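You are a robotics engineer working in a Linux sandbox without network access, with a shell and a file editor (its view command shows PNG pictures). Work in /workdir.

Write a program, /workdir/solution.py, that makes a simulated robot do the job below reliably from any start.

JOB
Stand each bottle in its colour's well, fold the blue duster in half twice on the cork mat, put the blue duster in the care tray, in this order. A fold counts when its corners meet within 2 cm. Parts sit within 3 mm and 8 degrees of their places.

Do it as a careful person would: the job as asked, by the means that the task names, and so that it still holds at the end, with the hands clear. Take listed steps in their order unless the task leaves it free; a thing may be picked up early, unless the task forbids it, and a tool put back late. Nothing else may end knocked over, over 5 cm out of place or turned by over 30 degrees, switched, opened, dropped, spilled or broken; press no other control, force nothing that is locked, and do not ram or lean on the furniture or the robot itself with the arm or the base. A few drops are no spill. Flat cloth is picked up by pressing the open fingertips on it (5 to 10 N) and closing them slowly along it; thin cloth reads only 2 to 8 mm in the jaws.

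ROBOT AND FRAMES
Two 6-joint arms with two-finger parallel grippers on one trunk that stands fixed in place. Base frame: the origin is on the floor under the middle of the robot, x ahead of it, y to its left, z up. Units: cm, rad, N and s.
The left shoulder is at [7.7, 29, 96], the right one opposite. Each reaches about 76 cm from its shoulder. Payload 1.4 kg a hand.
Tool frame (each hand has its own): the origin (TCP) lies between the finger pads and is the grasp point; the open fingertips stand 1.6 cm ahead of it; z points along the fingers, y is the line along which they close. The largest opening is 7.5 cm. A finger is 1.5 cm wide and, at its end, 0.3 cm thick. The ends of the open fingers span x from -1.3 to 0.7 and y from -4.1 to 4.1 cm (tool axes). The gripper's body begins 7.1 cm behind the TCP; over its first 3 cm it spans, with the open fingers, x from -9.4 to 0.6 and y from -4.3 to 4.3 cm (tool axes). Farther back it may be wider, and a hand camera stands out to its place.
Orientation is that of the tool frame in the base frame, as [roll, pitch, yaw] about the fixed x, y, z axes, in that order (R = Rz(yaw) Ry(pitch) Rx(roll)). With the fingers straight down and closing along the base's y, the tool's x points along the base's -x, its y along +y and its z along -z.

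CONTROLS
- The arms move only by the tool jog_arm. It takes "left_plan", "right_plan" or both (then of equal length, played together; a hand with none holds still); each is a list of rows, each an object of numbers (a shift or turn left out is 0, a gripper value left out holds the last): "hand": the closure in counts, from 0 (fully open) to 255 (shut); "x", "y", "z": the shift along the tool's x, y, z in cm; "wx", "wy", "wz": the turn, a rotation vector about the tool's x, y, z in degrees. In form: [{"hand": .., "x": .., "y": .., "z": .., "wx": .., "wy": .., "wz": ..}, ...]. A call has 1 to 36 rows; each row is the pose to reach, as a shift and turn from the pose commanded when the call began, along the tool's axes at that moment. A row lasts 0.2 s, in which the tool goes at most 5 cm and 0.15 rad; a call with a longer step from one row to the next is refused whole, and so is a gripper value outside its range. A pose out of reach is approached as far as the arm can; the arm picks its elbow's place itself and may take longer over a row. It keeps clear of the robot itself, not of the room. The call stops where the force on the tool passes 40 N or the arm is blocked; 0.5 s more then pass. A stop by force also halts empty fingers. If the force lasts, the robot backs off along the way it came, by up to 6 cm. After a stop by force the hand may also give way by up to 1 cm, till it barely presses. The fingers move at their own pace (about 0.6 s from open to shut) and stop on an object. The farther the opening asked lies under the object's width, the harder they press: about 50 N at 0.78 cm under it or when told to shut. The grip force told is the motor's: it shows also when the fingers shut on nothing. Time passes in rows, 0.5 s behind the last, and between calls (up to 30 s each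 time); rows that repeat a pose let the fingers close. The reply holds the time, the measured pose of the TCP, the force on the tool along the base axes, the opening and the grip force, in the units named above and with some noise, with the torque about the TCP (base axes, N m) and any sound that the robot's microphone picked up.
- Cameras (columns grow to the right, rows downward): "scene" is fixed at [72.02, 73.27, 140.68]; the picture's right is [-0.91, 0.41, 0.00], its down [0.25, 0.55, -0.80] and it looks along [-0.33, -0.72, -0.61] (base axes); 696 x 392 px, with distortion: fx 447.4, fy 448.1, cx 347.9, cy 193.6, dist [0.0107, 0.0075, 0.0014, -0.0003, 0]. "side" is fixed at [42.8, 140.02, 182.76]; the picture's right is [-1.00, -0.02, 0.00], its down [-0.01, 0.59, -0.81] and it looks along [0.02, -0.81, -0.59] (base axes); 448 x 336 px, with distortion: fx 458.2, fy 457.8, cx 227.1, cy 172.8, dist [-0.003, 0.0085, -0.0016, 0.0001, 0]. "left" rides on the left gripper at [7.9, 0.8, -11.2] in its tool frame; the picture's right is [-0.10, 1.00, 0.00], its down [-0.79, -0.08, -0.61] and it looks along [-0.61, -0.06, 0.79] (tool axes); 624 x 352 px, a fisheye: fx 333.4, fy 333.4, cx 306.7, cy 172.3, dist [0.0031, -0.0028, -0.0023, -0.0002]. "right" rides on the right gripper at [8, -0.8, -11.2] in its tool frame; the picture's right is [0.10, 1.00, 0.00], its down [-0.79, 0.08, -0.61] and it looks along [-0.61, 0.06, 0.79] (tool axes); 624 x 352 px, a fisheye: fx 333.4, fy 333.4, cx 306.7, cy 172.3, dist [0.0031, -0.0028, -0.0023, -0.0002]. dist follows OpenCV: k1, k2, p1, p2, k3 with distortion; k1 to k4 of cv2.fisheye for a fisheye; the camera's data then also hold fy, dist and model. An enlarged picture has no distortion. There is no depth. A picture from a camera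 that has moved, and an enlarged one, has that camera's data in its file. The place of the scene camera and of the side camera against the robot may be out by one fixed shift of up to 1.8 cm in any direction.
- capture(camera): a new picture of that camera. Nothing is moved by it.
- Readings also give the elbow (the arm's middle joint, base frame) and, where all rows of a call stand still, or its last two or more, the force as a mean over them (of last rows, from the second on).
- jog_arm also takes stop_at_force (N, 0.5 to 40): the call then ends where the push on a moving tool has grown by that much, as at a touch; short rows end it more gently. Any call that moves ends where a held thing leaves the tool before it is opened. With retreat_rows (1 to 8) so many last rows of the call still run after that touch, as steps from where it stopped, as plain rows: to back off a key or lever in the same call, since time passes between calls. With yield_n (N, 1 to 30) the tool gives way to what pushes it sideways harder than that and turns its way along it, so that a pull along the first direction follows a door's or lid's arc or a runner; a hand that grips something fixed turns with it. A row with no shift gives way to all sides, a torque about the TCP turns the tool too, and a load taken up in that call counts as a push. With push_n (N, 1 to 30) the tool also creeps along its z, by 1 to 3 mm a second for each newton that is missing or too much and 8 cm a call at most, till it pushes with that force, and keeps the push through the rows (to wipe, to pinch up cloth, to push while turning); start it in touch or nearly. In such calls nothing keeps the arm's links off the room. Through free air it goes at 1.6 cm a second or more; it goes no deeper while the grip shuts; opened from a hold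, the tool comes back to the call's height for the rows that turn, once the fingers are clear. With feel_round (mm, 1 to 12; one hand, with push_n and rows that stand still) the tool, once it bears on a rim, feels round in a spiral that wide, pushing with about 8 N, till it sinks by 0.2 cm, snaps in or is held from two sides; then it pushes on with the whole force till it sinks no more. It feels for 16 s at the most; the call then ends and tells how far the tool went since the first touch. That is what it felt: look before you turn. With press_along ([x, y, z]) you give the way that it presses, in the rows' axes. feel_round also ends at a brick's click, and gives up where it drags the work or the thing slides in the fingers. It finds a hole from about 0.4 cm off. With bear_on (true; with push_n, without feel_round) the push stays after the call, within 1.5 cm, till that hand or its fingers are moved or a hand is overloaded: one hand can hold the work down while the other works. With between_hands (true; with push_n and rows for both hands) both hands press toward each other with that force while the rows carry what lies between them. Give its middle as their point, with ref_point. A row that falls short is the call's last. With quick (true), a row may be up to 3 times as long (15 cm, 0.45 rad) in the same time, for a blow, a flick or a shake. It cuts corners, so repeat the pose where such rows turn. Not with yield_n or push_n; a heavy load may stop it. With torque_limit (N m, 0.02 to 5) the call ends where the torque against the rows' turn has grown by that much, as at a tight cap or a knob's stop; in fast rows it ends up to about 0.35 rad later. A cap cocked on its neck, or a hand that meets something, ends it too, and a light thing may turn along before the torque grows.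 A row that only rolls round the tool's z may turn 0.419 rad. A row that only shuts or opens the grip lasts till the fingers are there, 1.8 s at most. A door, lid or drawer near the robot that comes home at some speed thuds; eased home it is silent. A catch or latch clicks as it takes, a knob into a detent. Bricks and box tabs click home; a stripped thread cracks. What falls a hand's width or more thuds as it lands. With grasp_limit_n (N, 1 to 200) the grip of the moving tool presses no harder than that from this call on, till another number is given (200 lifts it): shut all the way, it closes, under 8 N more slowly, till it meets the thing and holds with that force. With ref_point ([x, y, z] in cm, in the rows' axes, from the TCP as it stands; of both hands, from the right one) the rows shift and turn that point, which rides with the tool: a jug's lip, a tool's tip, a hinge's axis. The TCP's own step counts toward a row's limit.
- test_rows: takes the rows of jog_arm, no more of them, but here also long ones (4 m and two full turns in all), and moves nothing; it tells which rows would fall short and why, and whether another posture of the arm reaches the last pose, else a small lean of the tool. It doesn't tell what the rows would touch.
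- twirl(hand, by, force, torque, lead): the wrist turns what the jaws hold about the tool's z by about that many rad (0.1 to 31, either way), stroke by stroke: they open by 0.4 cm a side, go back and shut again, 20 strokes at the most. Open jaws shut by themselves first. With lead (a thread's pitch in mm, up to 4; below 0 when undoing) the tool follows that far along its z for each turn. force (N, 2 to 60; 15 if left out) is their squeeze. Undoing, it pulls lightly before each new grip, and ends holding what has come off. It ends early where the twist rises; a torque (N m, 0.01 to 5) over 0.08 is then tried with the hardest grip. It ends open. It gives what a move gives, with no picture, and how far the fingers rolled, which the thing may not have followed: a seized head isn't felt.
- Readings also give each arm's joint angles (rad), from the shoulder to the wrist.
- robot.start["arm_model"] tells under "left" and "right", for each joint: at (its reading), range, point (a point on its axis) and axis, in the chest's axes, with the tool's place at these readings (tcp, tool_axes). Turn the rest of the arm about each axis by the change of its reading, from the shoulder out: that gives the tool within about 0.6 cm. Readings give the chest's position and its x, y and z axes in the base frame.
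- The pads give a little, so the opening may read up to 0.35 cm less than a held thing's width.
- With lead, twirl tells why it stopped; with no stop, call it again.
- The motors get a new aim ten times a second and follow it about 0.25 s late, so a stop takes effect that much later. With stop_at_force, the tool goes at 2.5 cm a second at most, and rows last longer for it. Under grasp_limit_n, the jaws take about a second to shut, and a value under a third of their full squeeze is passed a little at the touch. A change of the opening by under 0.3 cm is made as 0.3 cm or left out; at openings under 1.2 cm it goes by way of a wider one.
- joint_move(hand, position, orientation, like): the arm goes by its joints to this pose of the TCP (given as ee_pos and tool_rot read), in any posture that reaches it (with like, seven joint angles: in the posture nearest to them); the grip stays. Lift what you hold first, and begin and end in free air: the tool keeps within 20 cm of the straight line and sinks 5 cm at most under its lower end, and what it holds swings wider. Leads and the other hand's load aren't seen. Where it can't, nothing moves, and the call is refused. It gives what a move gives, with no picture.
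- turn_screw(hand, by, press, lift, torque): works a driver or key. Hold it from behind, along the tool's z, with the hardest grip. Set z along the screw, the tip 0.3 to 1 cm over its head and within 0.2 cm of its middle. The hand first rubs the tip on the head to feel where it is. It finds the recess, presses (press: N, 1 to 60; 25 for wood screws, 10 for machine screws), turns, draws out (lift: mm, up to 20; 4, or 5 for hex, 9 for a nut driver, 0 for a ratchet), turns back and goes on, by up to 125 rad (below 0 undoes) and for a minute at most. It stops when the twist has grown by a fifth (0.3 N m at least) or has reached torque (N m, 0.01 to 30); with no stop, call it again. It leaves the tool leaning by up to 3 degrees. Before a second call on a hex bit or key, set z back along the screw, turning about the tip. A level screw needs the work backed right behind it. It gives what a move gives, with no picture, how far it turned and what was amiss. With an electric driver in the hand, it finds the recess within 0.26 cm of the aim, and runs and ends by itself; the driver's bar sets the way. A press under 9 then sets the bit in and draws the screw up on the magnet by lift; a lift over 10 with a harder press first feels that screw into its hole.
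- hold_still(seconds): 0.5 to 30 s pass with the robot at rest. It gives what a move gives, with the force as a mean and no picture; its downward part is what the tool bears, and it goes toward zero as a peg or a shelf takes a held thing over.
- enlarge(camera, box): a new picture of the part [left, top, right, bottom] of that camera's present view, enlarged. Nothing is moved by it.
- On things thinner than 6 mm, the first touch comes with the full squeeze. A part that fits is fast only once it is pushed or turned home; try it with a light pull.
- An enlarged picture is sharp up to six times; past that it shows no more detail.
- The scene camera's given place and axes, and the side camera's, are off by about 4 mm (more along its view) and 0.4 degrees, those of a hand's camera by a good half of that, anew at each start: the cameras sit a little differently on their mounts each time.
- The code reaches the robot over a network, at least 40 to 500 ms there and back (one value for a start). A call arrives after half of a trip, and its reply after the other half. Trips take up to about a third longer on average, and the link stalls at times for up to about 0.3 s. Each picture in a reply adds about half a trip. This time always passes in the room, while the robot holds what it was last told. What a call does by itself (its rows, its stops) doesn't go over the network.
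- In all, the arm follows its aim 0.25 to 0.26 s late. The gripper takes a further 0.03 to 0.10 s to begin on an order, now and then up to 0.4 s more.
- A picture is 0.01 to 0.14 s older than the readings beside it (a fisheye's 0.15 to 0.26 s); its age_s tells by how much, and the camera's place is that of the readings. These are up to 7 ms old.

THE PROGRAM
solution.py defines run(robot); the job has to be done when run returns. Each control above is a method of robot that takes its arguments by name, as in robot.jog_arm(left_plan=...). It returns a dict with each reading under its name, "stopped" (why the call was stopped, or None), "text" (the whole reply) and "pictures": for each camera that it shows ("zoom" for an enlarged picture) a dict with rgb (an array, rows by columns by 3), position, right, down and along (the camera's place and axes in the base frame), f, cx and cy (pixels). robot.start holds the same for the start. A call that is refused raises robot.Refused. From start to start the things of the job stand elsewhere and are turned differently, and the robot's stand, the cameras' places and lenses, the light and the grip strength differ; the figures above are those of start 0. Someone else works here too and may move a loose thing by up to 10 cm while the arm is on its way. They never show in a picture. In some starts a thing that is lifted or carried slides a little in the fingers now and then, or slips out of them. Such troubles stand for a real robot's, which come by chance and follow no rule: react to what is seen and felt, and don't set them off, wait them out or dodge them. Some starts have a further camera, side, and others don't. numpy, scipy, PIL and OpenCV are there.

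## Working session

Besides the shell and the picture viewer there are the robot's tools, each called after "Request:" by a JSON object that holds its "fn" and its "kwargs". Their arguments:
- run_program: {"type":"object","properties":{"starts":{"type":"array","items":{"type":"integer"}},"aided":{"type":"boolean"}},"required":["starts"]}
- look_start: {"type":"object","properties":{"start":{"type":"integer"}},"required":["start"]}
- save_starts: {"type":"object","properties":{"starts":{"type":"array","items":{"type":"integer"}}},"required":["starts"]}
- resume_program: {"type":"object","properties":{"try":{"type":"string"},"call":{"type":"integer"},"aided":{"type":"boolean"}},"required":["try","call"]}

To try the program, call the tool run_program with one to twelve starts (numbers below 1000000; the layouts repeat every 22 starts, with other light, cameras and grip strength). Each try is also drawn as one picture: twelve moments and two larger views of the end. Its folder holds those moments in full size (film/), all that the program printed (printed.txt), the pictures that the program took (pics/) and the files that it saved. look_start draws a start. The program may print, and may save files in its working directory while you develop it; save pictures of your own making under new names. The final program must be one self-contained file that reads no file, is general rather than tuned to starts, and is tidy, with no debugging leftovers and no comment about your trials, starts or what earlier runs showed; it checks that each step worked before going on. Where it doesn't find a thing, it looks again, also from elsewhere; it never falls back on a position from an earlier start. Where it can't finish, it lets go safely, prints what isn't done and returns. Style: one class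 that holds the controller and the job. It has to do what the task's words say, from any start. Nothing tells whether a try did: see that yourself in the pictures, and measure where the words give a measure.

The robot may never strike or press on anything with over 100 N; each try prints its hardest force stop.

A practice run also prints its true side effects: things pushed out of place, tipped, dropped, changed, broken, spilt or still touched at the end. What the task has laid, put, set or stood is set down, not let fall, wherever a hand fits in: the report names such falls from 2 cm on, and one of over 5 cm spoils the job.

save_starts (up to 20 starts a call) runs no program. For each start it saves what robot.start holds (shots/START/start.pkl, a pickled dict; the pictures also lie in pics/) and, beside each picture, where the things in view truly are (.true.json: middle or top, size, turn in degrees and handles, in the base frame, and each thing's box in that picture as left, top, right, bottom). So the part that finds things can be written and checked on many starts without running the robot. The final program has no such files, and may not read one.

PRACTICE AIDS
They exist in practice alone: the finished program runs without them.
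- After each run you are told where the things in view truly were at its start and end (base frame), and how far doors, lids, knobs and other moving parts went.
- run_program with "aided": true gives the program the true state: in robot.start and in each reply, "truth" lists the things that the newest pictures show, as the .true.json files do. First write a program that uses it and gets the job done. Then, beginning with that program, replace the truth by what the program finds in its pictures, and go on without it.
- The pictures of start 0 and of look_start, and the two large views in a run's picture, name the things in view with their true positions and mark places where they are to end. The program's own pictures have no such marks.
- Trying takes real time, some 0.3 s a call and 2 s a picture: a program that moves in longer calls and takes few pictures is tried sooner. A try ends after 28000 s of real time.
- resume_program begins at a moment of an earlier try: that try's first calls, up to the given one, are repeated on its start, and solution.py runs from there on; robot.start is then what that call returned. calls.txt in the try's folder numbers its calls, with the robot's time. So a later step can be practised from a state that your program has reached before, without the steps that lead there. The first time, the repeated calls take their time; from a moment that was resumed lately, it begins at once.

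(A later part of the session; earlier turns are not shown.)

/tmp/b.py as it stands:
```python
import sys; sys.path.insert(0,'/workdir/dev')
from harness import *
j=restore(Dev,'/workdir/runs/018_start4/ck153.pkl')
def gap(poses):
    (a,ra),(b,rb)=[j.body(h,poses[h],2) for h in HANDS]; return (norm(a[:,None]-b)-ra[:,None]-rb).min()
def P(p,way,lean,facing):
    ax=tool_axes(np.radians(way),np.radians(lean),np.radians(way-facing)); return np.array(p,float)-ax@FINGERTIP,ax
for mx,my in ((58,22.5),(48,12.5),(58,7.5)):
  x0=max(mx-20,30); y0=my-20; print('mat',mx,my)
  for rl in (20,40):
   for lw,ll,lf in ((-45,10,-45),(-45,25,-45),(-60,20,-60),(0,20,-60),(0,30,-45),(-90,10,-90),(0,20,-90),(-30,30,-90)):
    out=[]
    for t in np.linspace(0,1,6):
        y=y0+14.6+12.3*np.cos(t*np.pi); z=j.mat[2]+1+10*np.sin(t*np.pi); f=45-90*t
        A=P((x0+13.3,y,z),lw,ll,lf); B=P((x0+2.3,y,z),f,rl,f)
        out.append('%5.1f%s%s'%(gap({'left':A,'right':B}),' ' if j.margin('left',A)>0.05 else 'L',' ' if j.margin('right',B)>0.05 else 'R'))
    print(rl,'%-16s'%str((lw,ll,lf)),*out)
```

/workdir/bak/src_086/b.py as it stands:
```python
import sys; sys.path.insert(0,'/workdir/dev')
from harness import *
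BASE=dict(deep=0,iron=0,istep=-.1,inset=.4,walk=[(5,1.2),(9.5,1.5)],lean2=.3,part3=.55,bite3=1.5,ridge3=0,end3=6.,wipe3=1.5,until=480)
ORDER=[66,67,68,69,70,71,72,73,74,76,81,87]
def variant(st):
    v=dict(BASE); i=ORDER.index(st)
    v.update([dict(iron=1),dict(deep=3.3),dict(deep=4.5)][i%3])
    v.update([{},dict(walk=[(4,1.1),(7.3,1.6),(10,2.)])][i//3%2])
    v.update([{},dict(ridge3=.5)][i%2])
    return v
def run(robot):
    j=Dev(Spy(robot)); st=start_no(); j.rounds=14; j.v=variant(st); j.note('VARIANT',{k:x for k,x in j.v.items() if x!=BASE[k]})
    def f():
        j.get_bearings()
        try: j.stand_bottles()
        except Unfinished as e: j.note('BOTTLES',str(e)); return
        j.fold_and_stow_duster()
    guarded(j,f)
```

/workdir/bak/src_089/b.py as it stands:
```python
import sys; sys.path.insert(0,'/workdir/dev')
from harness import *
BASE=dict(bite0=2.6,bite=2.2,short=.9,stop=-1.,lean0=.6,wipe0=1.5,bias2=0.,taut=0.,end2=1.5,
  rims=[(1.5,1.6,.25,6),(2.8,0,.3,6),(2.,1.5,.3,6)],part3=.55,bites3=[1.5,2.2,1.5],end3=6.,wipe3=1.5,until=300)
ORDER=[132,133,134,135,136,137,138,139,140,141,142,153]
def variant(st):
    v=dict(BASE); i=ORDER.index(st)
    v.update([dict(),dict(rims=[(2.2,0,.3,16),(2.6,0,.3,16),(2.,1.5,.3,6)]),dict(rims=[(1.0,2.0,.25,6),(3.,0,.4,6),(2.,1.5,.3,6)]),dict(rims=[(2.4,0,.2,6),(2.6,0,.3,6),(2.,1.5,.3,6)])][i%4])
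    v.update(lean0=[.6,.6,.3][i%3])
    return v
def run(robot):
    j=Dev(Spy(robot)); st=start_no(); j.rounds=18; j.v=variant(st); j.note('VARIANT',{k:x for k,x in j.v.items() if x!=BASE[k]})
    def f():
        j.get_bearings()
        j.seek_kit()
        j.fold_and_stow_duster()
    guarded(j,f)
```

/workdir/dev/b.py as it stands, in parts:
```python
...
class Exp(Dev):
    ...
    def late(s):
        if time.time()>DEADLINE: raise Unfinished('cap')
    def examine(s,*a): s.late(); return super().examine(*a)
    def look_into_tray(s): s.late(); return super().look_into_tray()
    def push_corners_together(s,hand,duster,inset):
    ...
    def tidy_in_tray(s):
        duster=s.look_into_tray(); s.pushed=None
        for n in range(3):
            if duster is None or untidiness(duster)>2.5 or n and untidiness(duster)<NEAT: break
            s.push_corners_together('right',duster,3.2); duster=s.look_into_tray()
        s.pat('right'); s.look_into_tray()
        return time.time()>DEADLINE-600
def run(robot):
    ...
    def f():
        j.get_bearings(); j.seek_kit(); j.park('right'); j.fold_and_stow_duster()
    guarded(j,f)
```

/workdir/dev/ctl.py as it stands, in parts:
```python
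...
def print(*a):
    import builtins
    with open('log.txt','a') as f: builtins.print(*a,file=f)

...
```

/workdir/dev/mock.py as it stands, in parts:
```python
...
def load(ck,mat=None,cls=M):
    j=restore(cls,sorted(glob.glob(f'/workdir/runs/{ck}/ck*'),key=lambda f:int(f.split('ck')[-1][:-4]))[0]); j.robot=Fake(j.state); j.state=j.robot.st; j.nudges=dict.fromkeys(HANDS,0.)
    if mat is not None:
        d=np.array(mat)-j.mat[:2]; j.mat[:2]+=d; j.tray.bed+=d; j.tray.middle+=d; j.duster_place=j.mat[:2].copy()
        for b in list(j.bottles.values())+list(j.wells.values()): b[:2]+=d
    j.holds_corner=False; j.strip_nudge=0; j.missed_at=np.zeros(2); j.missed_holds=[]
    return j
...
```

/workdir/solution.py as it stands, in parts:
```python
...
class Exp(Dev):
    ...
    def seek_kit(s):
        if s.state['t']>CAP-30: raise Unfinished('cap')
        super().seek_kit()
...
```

```bash
cd /workdir; python3 - <<'E'
import glob,json,numpy as np
for d in sorted(glob.glob('shots/*'),key=lambda x:int(x.split('/')[-1]))[:22]:
    f=glob.glob(d+'/**/*scene*.true.json',recursive=True)
    if not f: continue
    j=json.load(open(f[0])); j=j if isinstance(j,list) else j.get('things',j)
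    T={t['name']:t for t in j}
    m=np.array(T['cork mat']['top'][:2])
    print(d[6:],m.round(),[(np.array((t.get('centre') or t.get('top') or t.get('middle'))[:2])-m).round().tolist() for n,t in T.items() if 'bottle' in n and 'well' not in n])
E
grep -c grasp_limit_n runs/093_start198/log.txt; head -c 1500 runs/093_start198/log.txt | cut -c1-120
```

```text
0 [53. 22.] [[7.0, -26.0], [-7.0, -24.0], [-18.0, -27.0]]
1 [53. 18.] [[-16.0, -27.0], [-3.0, -24.0], [3.0, -26.0]]
2 [53. 22.] [[-14.0, -27.0], [15.0, -26.0], [-2.0, -26.0]]
3 [48. 18.] [[-21.0, -24.0], [12.0, -26.0], [-12.0, -27.0]]
4 [58. 22.] [[-21.0, -24.0], [-1.0, -26.0], [-14.0, -27.0]]
5 [53.  8.] [[-9.0, -26.0], [13.0, -29.0], [-18.0, -27.0]]
6 [48. 12.] [[-10.0, -26.0], [9.0, -26.0], [-17.0, -25.0]]
7 [48. 18.] [[10.0, -26.0], [0.0, -26.0], [-7.0, -26.0]]
8 [53. 12.] [[-15.0, -26.0], [-2.0, -25.0], [-23.0, -24.0]]
9 [53. 18.] [[-6.0, -26.0], [1.0, -25.0], [-22.0, -26.0]]
10 [43. 18.] [[-10.0, -24.0], [-3.0, -26.0], [-18.0, -26.0]]
11 [53. 12.] [[14.0, -29.0], [-19.0, -25.0], [-13.0, -25.0]]
12 [48. 22.] [[7.0, -25.0], [-0.0, -26.0], [-8.0, -27.0]]
13 [53. 12.] [[-16.0, -27.0], [-1.0, -25.0], [-22.0, -24.0]]
14 [53. 18.] [[-21.0, -26.0], [-0.0, -27.0], [-8.0, -25.0]]
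15 [48.  8.] [[-1.0, -26.0], [11.0, -27.0], [-23.0, -26.0]]
16 [58. 22.] [[-5.0, -26.0], [-21.0, -27.0], [-14.0, -26.0]]
17 [48. 12.] [[-11.0, -26.0], [-20.0, -26.0], [14.0, -29.0]]
18 [48.  8.] [[-13.0, -26.0], [-6.0, -26.0], [-20.0, -26.0]]
19 [43. 22.] [[-9.0, -26.0], [9.0, -24.0], [-18.0, -26.0]]
20 [43. 12.] [[-3.0, -27.0], [5.0, -24.0], [-15.0, -26.0]]
21 [58.  8.] [[-21.0, -24.0], [-1.0, -26.0], [-12.0, -26.0]]
8
VARIANT {lean2: 0.90}
  #1 t4.0 jog_arm n=10  l [36.59, 17.97, 91.07] F[0.6, 0.1, 0.3] w7.49 | r [35.95, -9.93, 94.83] F[-1.0, -1.7, -0.2] w7.
  #2 capture left
  #3 capture right
  #4 t7.9 jog_arm n=8  l [27.26, 32.99, 96.51] F[1.3, -0.7, 0.2] w7.49 | r [26.95, -22.52, 96.76] F[0.6, 0.8, 0.3] w7.49
  #5 capture left
  #6 capture right
  #7 capture scene
  #8 capture side
  #9 t13.7 jog_arm n=6  l [33.91, 25.05, 103.31] F[-1.1, -0.7, -1.1] w7.49 | r [28.02, -27.7, 96.73] F[0.3, 0.3, 0.4] w7
  #10 enlarge scene
  #11 enlarge side
  #12 capture left
MAP 12 area 119.88 hidden 0.00
TRUE corners ((7.40, 4.80, 0.10), (-1.20, 8.40, 0.10), (6.20, 6.60, 1.50), (2.20, -10.10, 0.10)) open 0.18 top 80.70 sid
BOX 0 None None [ 0.25 -8.48] 3.07 [ 8.9  17.65] 0.76 [2.5  2.22 0.4  0.45]
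  #13 enlarge scene
STAGE survey0 13 [-19.1   3.1  27.3] [-25.8 -50.1  21.2]
EXP survey0 ((7.40, 4.80, 0.10), (-1.20, 8.40, 0.10), (6.20, 6.60, 1.50), (2.20, -10.10, 0.10)) d [ 2.2  7.6  9.3 15.8 1
stances {right: [44. 23. 26.]} 0.91 -17.25
stances {left: [ 0.  0. 77.]} 0.00 77.37
  #14 t19.3 jog_arm n=14  l [52.92, 30.43, 83.07] F[-1.1, 0.2, -0.8] w3.8
  #15 capture left
seen left [0. 0.] 0.58 0.58 0.00
  #16 t21.7 jog_arm n=4  l [53.04, 30.74, 78.44] F[0.3, -0.5, 0.0] w3.8
  #17 t22.7 jog_arm n=2  l [53.21, 30.73, 77.29] F[-0.1, 0.3, 1.8] w3.8
tip off left [ 0.31 -0.07  1.17] [0.01 0.   1.36]
  #18 t26.2 jog_arm n=14 {'push_n': 7, 'grasp_limit_n': 20
```

```bash
cd /workdir; sed -i "s/j.get_bearings(); j.seek_kit(); j.park('right'); j.fold_and_stow_duster()/j.get_bearings(); j.stand_bottles(); j.note('BOTTLES done',j.state['t']); j.fold_and_stow_duster()/; s/return time.time()>DEADLINE-600/return True/" dev/b.py; python3 - <<'E'
s=open('/workdir/dev/b.py').read()
s=s.replace("    def look_into_tray(s)","    def seek_kit(s): s.late(); return super().seek_kit()\n    def look_into_tray(s)")
open('/workdir/dev/b.py','w').write(s)
E
cp dev/b.py solution.py; cp -r src bak/src_099; echo $(( $(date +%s) + 35*60 )) > dev/deadline; python3 -c "import solution; print(solution.DEADLINE)"; tail -5 solution.py
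```

```text
1798269982.0
def run(robot):
    j=Exp(Spy(robot)); n=ORDER.index(start_no()); j.lift=n%2; j.stroke=n//2%2
    def f():
        j.get_bearings(); j.stand_bottles(); j.note('BOTTLES done',j.state['t']); j.fold_and_stow_duster()
    guarded(j,f)
```

Request:
{"fn": "run_program", "kwargs": {"starts": [286,287,288,289,290,291,292,293,294,295,296,297], "aided": true}}

```text
start 286: the program ran to its end; ended at 739 s after 414 calls; force stops 0; side effects: none; picture: runs/099_start286/film.png
truly, at the start (base frame, cm): polish bottle middle [60.3, -3.1, 79.4], turned 21.0 degrees; fret oil bottle middle [45.8, -1.0, 79.4], turned -101.0 degrees; cleaner bottle middle [34.6, -4.4, 79.4], turned -170.0 degrees; blue duster middle [57.3, 24.2, 76.6], its own corners [[60.4, 27.3, 74.4], [51.8, 30.9, 74.4], [59.2, 29.2, 75.8], [55.2, 12.4, 74.4]], 18% lying open; cork mat top [53.0, 22.5, 74.3], turned -90.0 degrees; care tray top [44.0, -20.0, 74.6], turned -90.0 degrees; care tray middle [47.0, -20.0, 75.5], turned -90.0 degrees
truly, at the end (base frame, cm): polish bottle middle [58.6, -12.7, 80.0], turned -44.0 degrees; fret oil bottle middle [58.6, -20.1, 80.0], turned -89.0 degrees; cleaner bottle middle [58.6, -27.3, 80.0], turned 151.0 degrees; blue duster middle [45.0, -22.0, 75.0], its own corners [[52.2, -15.9, 76.2], [51.6, -14.4, 75.9], [50.7, -14.2, 75.3], [51.7, -14.9, 74.7]], 27% lying open; cork mat top [53.0, 22.5, 74.3], turned -90.0 degrees; care tray top [44.0, -20.0, 74.6], turned -90.0 degrees; care tray middle [47.0, -20.0, 75.5], turned -90.0 degrees
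                          ^^^^^^^^^^^^^^^^^^^^^^^
job.Unfinished: cap

start 287: the program ran to its end; ended at 797 s after 381 calls; force stops 0; side effects: none; picture: runs/099_start287/film.png
truly, at the start (base frame, cm): polish bottle middle [36.6, -9.1, 79.4], turned -17.0 degrees; fret oil bottle middle [50.4, -6.0, 79.4], turned 73.0 degrees; cleaner bottle middle [56.0, -9.0, 79.4], turned -85.0 degrees; blue duster middle [54.5, 13.8, 76.4], its own corners [[59.6, 14.2, 74.4], [54.1, 20.9, 74.5], [54.9, 22.1, 79.4], [47.4, 2.8, 74.4]], 25% lying open; cork mat top [53.0, 17.5, 74.3], turned -90.0 degrees; care tray top [44.0, -25.0, 74.6], turned -90.0 degrees; care tray middle [47.0, -25.0, 75.5], turned -90.0 degrees
truly, at the end (base frame, cm): polish bottle middle [58.6, -17.5, 80.0], turned -36.0 degrees; fret oil bottle middle [58.6, -25.1, 80.0], turned 108.0 degrees; cleaner bottle middle [58.7, -32.4, 80.0], turned -113.0 degrees; blue duster middle [46.8, 12.7, 74.5], its own corners [[60.5, -2.5, 74.8], [62.0, 26.7, 74.9], [32.9, 27.4, 75.0], [31.1, -1.2, 74.9]], 98% lying open; cork mat top [53.0, 17.5, 74.3], turned -90.0 degrees; care tray top [44.0, -25.0, 74.6], turned -90.0 degrees; care tray middle [47.0, -25.0, 75.5], turned -90.0 degrees; red plug middle [42.0, 49.2, 74.6], turned 90.0 degrees; yellow plug middle [37.2, 50.2, 74.6], turned 90.0 degrees
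                          ^^^^^^^^^^^^^^^^^^^^^^^
job.Unfinished: cap

start 288: the program ran to its end; ended at 838 s after 477 calls; force stops 0; side effects: none; picture: runs/099_start288/film.png
truly, at the start (base frame, cm): polish bottle middle [38.9, -4.4, 79.4], turned -165.0 degrees; fret oil bottle middle [68.2, -3.2, 79.4], turned 66.0 degrees; cleaner bottle middle [50.7, -3.7, 79.4], turned -107.0 degrees; blue duster middle [51.1, 23.3, 76.3], its own corners [[55.8, 24.5, 74.4], [50.4, 32.5, 74.4], [57.0, 26.4, 76.4], [45.1, 11.9, 74.4]], 22% lying open; cork mat top [53.0, 22.5, 74.3], turned -90.0 degrees; care tray top [44.0, -20.0, 74.6], turned -90.0 degrees; care tray middle [47.0, -20.0, 75.5], turned -90.0 degrees; red plug middle [42.0, 54.2, 74.6], turned 90.0 degrees; yellow plug middle [37.2, 55.2, 74.6], turned 90.0 degrees
truly, at the end (base frame, cm): polish bottle middle [58.7, -12.6, 80.0], turned 176.0 degrees; fret oil bottle middle [58.7, -20.0, 80.0], turned 100.0 degrees; cleaner bottle middle [58.6, -27.5, 80.0], turned -134.0 degrees; blue duster middle [44.1, -20.7, 75.1], its own corners [[50.2, -13.8, 74.7], [48.2, -12.2, 74.7], [48.5, -12.2, 75.2], [48.7, -12.3, 74.7]], 27% lying open; cork mat top [53.0, 22.5, 74.3], turned -90.0 degrees; care tray top [44.0, -20.0, 74.6], turned -90.0 degrees; care tray middle [47.0, -20.0, 75.5], turned -90.0 degrees; yellow plug middle [37.2, 55.2, 74.6], turned 90.0 degrees; red plug middle [42.0, 54.2, 74.6], turned 90.0 degrees; green plug middle [46.8, 57.6, 74.6], turned 90.0 degrees; white plug middle [51.6, 55.0, 74.6], turned 90.0 degrees

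start 289: the program ran to its end; ended at 809 s after 436 calls; force stops 0; side effects: ck cloth is still touched; picture: runs/099_start289/film.png
truly, at the start (base frame, cm): polish bottle middle [26.8, -6.0, 79.4], turned -110.0 degrees; fret oil bottle middle [59.5, -8.3, 79.4], turned 10.0 degrees; cleaner bottle middle [36.2, -9.1, 79.4], turned -19.0 degrees; blue duster middle [51.9, 11.7, 76.5], its own corners [[57.0, 14.3, 74.4], [50.8, 20.2, 74.4], [39.7, 10.8, 74.4], [49.4, -0.3, 74.5]], 25% lying open; cork mat top [48.0, 17.5, 74.3], turned -90.0 degrees; care tray top [39.0, -25.0, 74.6], turned -90.0 degrees; care tray middle [42.0, -25.0, 75.5], turned -90.0 degrees
truly, at the end (base frame, cm): polish bottle middle [53.6, -17.6, 80.0], turned -145.0 degrees; fret oil bottle middle [53.6, -25.0, 80.0], turned 42.0 degrees; cleaner bottle middle [53.6, -32.4, 80.0], turned -56.0 degrees; blue duster middle [46.8, 11.2, 77.4], its own corners [[39.3, 14.7, 75.6], [52.5, 11.7, 74.6], [56.6, 17.2, 75.0], [37.4, 6.9, 74.9]], 23% lying open; cork mat top [48.0, 17.5, 74.3], turned -90.0 degrees; care tray top [39.0, -25.0, 74.6], turned -90.0 degrees; care tray middle [42.0, -25.0, 75.5], turned -90.0 degrees; white plug middle [46.6, 50.0, 74.6], turned 90.0 degrees; red plug middle [37.0, 49.2, 74.6], turned 90.0 degrees
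                          ^^^^^^^^^^^^^^^^^^^^^^^
job.Unfinished: cap

start 290: the program ran to its end; ended at 773 s after 456 calls; force stops 0; side effects: none; picture: runs/099_start290/film.png
truly, at the start (base frame, cm): polish bottle middle [37.4, -1.8, 79.4], turned 148.0 degrees; fret oil bottle middle [57.1, -3.9, 79.4], turned -33.0 degrees; cleaner bottle middle [44.4, -4.2, 79.4], turned -89.0 degrees; blue duster middle [61.3, 23.6, 76.3], its own corners [[66.1, 26.2, 74.7], [57.7, 30.4, 74.4], [67.0, 19.7, 77.0], [62.8, 12.9, 74.4]], 22% lying open; cork mat top [58.0, 22.5, 74.3], turned -90.0 degrees; care tray top [49.0, -20.0, 74.6], turned -90.0 degrees; care tray middle [52.0, -20.0, 75.5], turned -90.0 degrees
truly, at the end (base frame, cm): polish bottle middle [63.6, -12.6, 80.0], turned 123.0 degrees; fret oil bottle middle [63.6, -20.0, 80.0], turned -97.0 degrees; cleaner bottle middle [63.6, -27.4, 80.0], turned -120.0 degrees; blue duster middle [49.7, 18.0, 74.6], its own corners [[56.3, 3.1, 74.6], [56.4, 32.2, 75.0], [56.5, 32.7, 75.1], [56.0, 4.9, 75.5]], 52% lying open; cork mat top [58.0, 22.5, 74.3], turned -90.0 degrees; care tray top [49.0, -20.0, 74.6], turned -90.0 degrees; red plug middle [47.0, 54.2, 74.6], turned 90.0 degrees; yellow plug middle [42.2, 55.2, 74.6], turned 90.0 degrees; care tray middle [52.0, -20.0, 75.5], turned -90.0 degrees; white plug middle [56.6, 55.0, 74.6], turned 90.0 degrees; green plug middle [51.8, 57.6, 74.6], turned 90.0 degrees
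                          ^^^^^^^^^^^^^^^^^^^^^^^
job.Unfinished: cap

start 291: the program ran to its end; ended at 780 s after 468 calls; force stops 0; side effects: none; picture: runs/099_start291/film.png
truly, at the start (base frame, cm): polish bottle middle [43.8, -18.8, 79.4], turned 171.0 degrees; fret oil bottle middle [65.6, -21.1, 79.4], turned -22.0 degrees; cleaner bottle middle [34.6, -19.6, 79.4], turned -89.0 degrees; blue duster middle [57.9, 6.8, 76.3], its own corners [[62.2, 9.3, 74.4], [54.8, 17.7, 75.1], [61.8, 12.3, 78.0], [55.3, -4.3, 74.6]], 20% lying open; cork mat top [53.0, 7.5, 74.3], turned -90.0 degrees; care tray top [44.0, -35.0, 74.6], turned -90.0 degrees; care tray middle [47.0, -35.0, 75.5], turned -90.0 degrees
truly, at the end (base frame, cm): polish bottle middle [58.6, -27.7, 80.0], turned 158.0 degrees; fret oil bottle middle [58.7, -35.0, 80.0], turned 19.0 degrees; cleaner bottle middle [58.6, -42.4, 80.0], turned -123.0 degrees; blue duster middle [45.7, -36.5, 75.2], its own corners [[50.9, -28.5, 76.0], [51.3, -28.6, 74.9], [51.2, -28.7, 75.1], [51.9, -28.7, 74.9]], 26% lying open; cork mat top [53.0, 7.5, 74.3], turned -90.0 degrees; care tray top [44.0, -35.0, 74.6], turned -90.0 degrees; care tray middle [47.0, -35.0, 75.5], turned -90.0 degrees; yellow plug middle [37.2, 40.2, 74.6], turned 90.0 degrees; red plug middle [42.0, 39.2, 74.6], turned 90.0 degrees; green plug middle [46.8, 42.6, 74.6], turned 90.0 degrees; white plug middle [51.6, 40.0, 74.6], turned 90.0 degrees

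start 292: the program ran to its end; ended at 894 s after 416 calls; force stops 1, the hardest at 44 N; side effects: none; picture: runs/099_start292/film.png
truly, at the start (base frame, cm): polish bottle middle [38.0, -14.0, 79.4], turned 101.0 degrees; fret oil bottle middle [56.8, -13.3, 79.4], turned 69.0 degrees; cleaner bottle middle [31.1, -12.1, 79.4], turned -44.0 degrees; blue duster middle [42.4, 9.8, 76.3], its own corners [[46.7, 12.6, 74.4], [38.6, 17.5, 74.4], [48.0, 14.9, 77.4], [41.0, -2.4, 74.5]], 21% lying open; cork mat top [48.0, 12.5, 74.3], turned -90.0 degrees; care tray top [39.0, -30.0, 74.6], turned -90.0 degrees; care tray middle [42.0, -30.0, 75.5], turned -90.0 degrees
truly, at the end (base frame, cm): polish bottle middle [53.7, -22.6, 80.0], turned 84.0 degrees; fret oil bottle middle [53.7, -30.0, 80.0], turned 14.0 degrees; cleaner bottle middle [53.6, -37.3, 80.0], turned -10.0 degrees; blue duster middle [37.8, -29.9, 75.1], its own corners [[41.6, -22.8, 75.8], [41.2, -22.7, 75.8], [42.8, -19.8, 75.2], [43.0, -19.9, 75.2]], 30% lying open; cork mat top [48.0, 12.5, 74.3], turned -90.0 degrees; care tray top [39.1, -30.0, 74.6], turned -90.0 degrees; care tray middle [42.1, -30.0, 75.5], turned -90.0 degrees; yellow plug middle [32.2, 45.2, 74.6], turned 90.0 degrees; red plug middle [37.0, 44.2, 74.6], turned 90.0 degrees; green plug middle [41.8, 47.6, 74.6], turned 90.0 degrees; white plug middle [46.6, 45.0, 74.6], turned 90.0 degrees
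                          ^^^^^^^^^^^^^^^^^^^^^^^
job.Unfinished: cap

start 293: the program ran to its end; ended at 776 s after 415 calls; force stops 0; side effects: ck cloth is still touched; picture: runs/099_start293/film.png
truly, at the start (base frame, cm): polish bottle middle [58.4, -8.8, 79.4], turned 146.0 degrees; fret oil bottle middle [48.4, -8.1, 79.4], turned -87.0 degrees; cleaner bottle middle [40.6, -8.2, 79.4], turned 144.0 degrees; blue duster middle [44.8, 15.0, 76.7], its own corners [[49.9, 16.2, 74.4], [46.0, 26.1, 75.4], [51.0, 19.2, 79.0], [37.0, 4.3, 74.4]], 23% lying open; care tray top [39.0, -25.0, 74.6], turned -90.0 degrees; care tray middle [42.0, -25.0, 75.5], turned -90.0 degrees
truly, at the end (base frame, cm): polish bottle middle [53.6, -17.7, 80.0], turned 138.0 degrees; fret oil bottle middle [53.6, -25.0, 80.0], turned -50.0 degrees; cleaner bottle middle [53.6, -32.4, 80.0], turned 109.0 degrees; blue duster middle [50.9, 13.5, 74.8], its own corners [[40.0, 30.2, 74.5], [57.7, 25.4, 74.5], [58.5, -0.1, 78.8], [35.6, 1.9, 75.2]], 82% lying open; cork mat top [48.0, 17.5, 74.3], turned -90.0 degrees; care tray top [39.0, -25.0, 74.6], turned -90.0 degrees; care tray middle [42.0, -25.0, 75.5], turned -90.0 degrees; white plug middle [46.6, 50.0, 74.6], turned 90.0 degrees; red plug middle [37.0, 49.2, 74.6], turned 90.0 degrees; green plug middle [41.8, 52.6, 74.6], turned 90.0 degrees; yellow plug middle [32.2, 50.2, 74.6], turned 90.0 degrees
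                          ^^^^^^^^^^^^^^^^^^^^^^^
job.Unfinished: cap

start 294: the program ran to its end; ended at 590 s after 304 calls; force stops 0; side effects: none; picture: runs/099_start294/film.png
truly, at the start (base frame, cm): polish bottle middle [38.1, -13.2, 79.4], turned -179.0 degrees; fret oil bottle middle [50.8, -12.9, 79.4], turned -22.0 degrees; cleaner bottle middle [30.2, -11.8, 79.4], turned 33.0 degrees; blue duster middle [52.9, 13.8, 75.9], its own corners [[55.2, 16.8, 74.4], [46.4, 18.3, 74.7], [55.9, 18.8, 75.4], [56.6, 1.1, 74.5]], 22% lying open; cork mat top [53.0, 12.5, 74.3], turned -90.0 degrees; care tray top [44.0, -30.0, 74.6], turned -90.0 degrees; care tray middle [47.0, -30.0, 75.5], turned -90.0 degrees
truly, at the end (base frame, cm): polish bottle middle [58.7, -22.6, 80.0], turned 164.0 degrees; fret oil bottle middle [58.6, -29.9, 80.0], turned 12.0 degrees; cleaner bottle middle [58.6, -37.3, 80.0], turned -8.0 degrees; blue duster middle [43.9, -30.0, 75.0], its own corners [[48.9, -22.0, 75.3], [48.9, -22.1, 75.4], [48.1, -20.7, 74.7], [48.6, -20.7, 74.7]], 27% lying open; cork mat top [53.0, 12.5, 74.3], turned -90.0 degrees; care tray top [44.0, -30.0, 74.6], turned -90.0 degrees; care tray middle [47.0, -30.0, 75.5], turned -90.0 degrees; yellow plug middle [37.2, 45.2, 74.6], turned 90.0 degrees; red plug middle [42.0, 44.2, 74.6], turned 90.0 degrees; green plug middle [46.8, 47.6, 74.6], turned 90.0 degrees; white plug middle [51.6, 45.0, 74.6], turned 90.0 degrees

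start 295: the program ran to its end; ended at 784 s after 468 calls; force stops 0; side effects: none; picture: runs/099_start295/film.png
truly, at the start (base frame, cm): polish bottle middle [47.5, -8.2, 79.4], turned -12.0 degrees; fret oil bottle middle [54.3, -7.8, 79.4], turned -166.0 degrees; cleaner bottle middle [30.9, -8.2, 79.4], turned -16.0 degrees; blue duster middle [55.9, 14.8, 76.5], its own corners [[58.8, 17.9, 74.4], [50.9, 21.9, 74.8], [61.1, 16.2, 75.6], [56.1, 0.3, 74.5]], 20% lying open; cork mat top [53.0, 17.5, 74.3], turned -90.0 degrees; care tray top [44.0, -25.0, 74.6], turned -90.0 degrees; care tray middle [47.0, -25.0, 75.5], turned -90.0 degrees
truly, at the end (base frame, cm): polish bottle middle [58.6, -17.7, 80.0], turned -28.0 degrees; fret oil bottle middle [58.6, -25.0, 80.0], turned -128.0 degrees; cleaner bottle middle [58.6, -32.4, 80.0], turned -63.0 degrees; blue duster middle [39.6, 13.2, 75.1], its own corners [[45.6, 15.2, 74.4], [46.5, 19.4, 75.0], [47.2, 18.7, 76.7], [46.2, 16.2, 75.4]], 24% lying open; cork mat top [53.0, 17.5, 74.3], turned -90.0 degrees; care tray top [44.0, -25.0, 74.6], turned -90.0 degrees; care tray middle [47.0, -25.0, 75.5], turned -90.0 degrees; red plug middle [42.0, 49.2, 74.6], turned 90.0 degrees; white plug middle [51.6, 50.0, 74.6], turned 90.0 degrees; yellow plug middle [37.2, 50.2, 74.6], turned 90.0 degrees; green plug middle [46.8, 52.6, 74.6], turned 90.0 degrees
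                          ^^^^^^^^^^^^^^^^^^^^^^^
job.Unfinished: cap

start 296: the program ran to its end; ended at 784 s after 388 calls; force stops 0; side effects: ck cloth is still touched; picture: runs/099_start296/film.png
truly, at the start (base frame, cm): polish bottle middle [32.8, -7.0, 79.4], turned 170.0 degrees; fret oil bottle middle [39.6, -8.7, 79.4], turned 59.0 degrees; cleaner bottle middle [25.4, -8.4, 79.4], turned 154.0 degrees; blue duster middle [47.6, 14.9, 76.4], its own corners [[50.7, 17.2, 74.4], [42.5, 23.2, 74.4], [51.4, 21.6, 76.2], [45.7, 3.2, 74.4]], 20% lying open; cork mat top [43.0, 17.5, 74.3], turned -90.0 degrees; care tray top [34.0, -25.0, 74.6], turned -90.0 degrees; care tray middle [37.0, -25.0, 75.5], turned -90.0 degrees; red plug middle [32.0, 49.2, 74.6], turned 90.0 degrees
truly, at the end (base frame, cm): polish bottle middle [48.6, -17.6, 80.0], turned 146.0 degrees; fret oil bottle middle [48.6, -25.0, 80.0], turned 88.0 degrees; cleaner bottle middle [48.6, -32.3, 80.0], turned 86.0 degrees; blue duster middle [56.2, 13.6, 75.5], its own corners [[56.5, 9.2, 75.8], [50.6, 16.1, 76.8], [57.8, 11.5, 77.1], [42.6, 11.3, 74.4]], 33% lying open; cork mat top [43.0, 17.5, 74.3], turned -90.0 degrees; care tray top [34.0, -25.0, 74.6], turned -90.0 degrees; white plug middle [41.6, 50.0, 74.6], turned 90.0 degrees; care tray middle [37.0, -25.0, 75.5], turned -90.0 degrees; red plug middle [32.0, 49.2, 74.6], turned 90.0 degrees; green plug middle [36.8, 52.6, 74.6], turned 90.0 degrees; yellow plug middle [27.2, 50.2, 74.6], turned 90.0 degrees
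                          ^^^^^^^^^^^^^^^^^^^^^^^
job.Unfinished: cap

start 297: the program ran to its end; ended at 611 s after 352 calls; force stops 0; side effects: none; picture: runs/099_start297/film.png
truly, at the start (base frame, cm): polish bottle middle [67.3, -16.8, 79.4], turned 1.0 degrees; fret oil bottle middle [33.9, -12.4, 79.4], turned -151.0 degrees; cleaner bottle middle [40.3, -12.6, 79.4], turned -101.0 degrees; blue duster middle [54.0, 10.0, 76.6], its own corners [[58.5, 11.9, 74.4], [50.7, 18.8, 74.4], [58.8, 12.7, 80.2], [51.2, -2.8, 74.5]], 22% lying open; cork mat top [53.0, 12.5, 74.3], turned -90.0 degrees; care tray top [44.0, -30.0, 74.6], turned -90.0 degrees; care tray middle [47.0, -30.0, 75.5], turned -90.0 degrees
truly, at the end (base frame, cm): polish bottle middle [58.6, -22.7, 80.0], turned -40.0 degrees; fret oil bottle middle [58.6, -30.1, 80.0], turned 176.0 degrees; cleaner bottle middle [58.6, -37.3, 80.0], turned -150.0 degrees; blue duster middle [42.9, -29.6, 74.9], its own corners [[46.9, -20.4, 74.9], [46.0, -20.4, 74.7], [45.3, -20.0, 75.7], [45.9, -20.0, 74.7]], 27% lying open; cork mat top [53.0, 12.5, 74.3], turned -90.0 degrees; care tray top [44.0, -30.0, 74.6], turned -90.0 degrees; care tray middle [47.0, -30.0, 75.5], turned -90.0 degrees; yellow plug middle [37.2, 45.2, 74.6], turned 90.0 degrees; red plug middle [42.0, 44.2, 74.6], turned 90.0 degrees; green plug middle [46.8, 47.6, 74.6], turned 90.0 degrees; white plug middle [51.6, 45.0, 74.6], turned 90.0 degrees
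```

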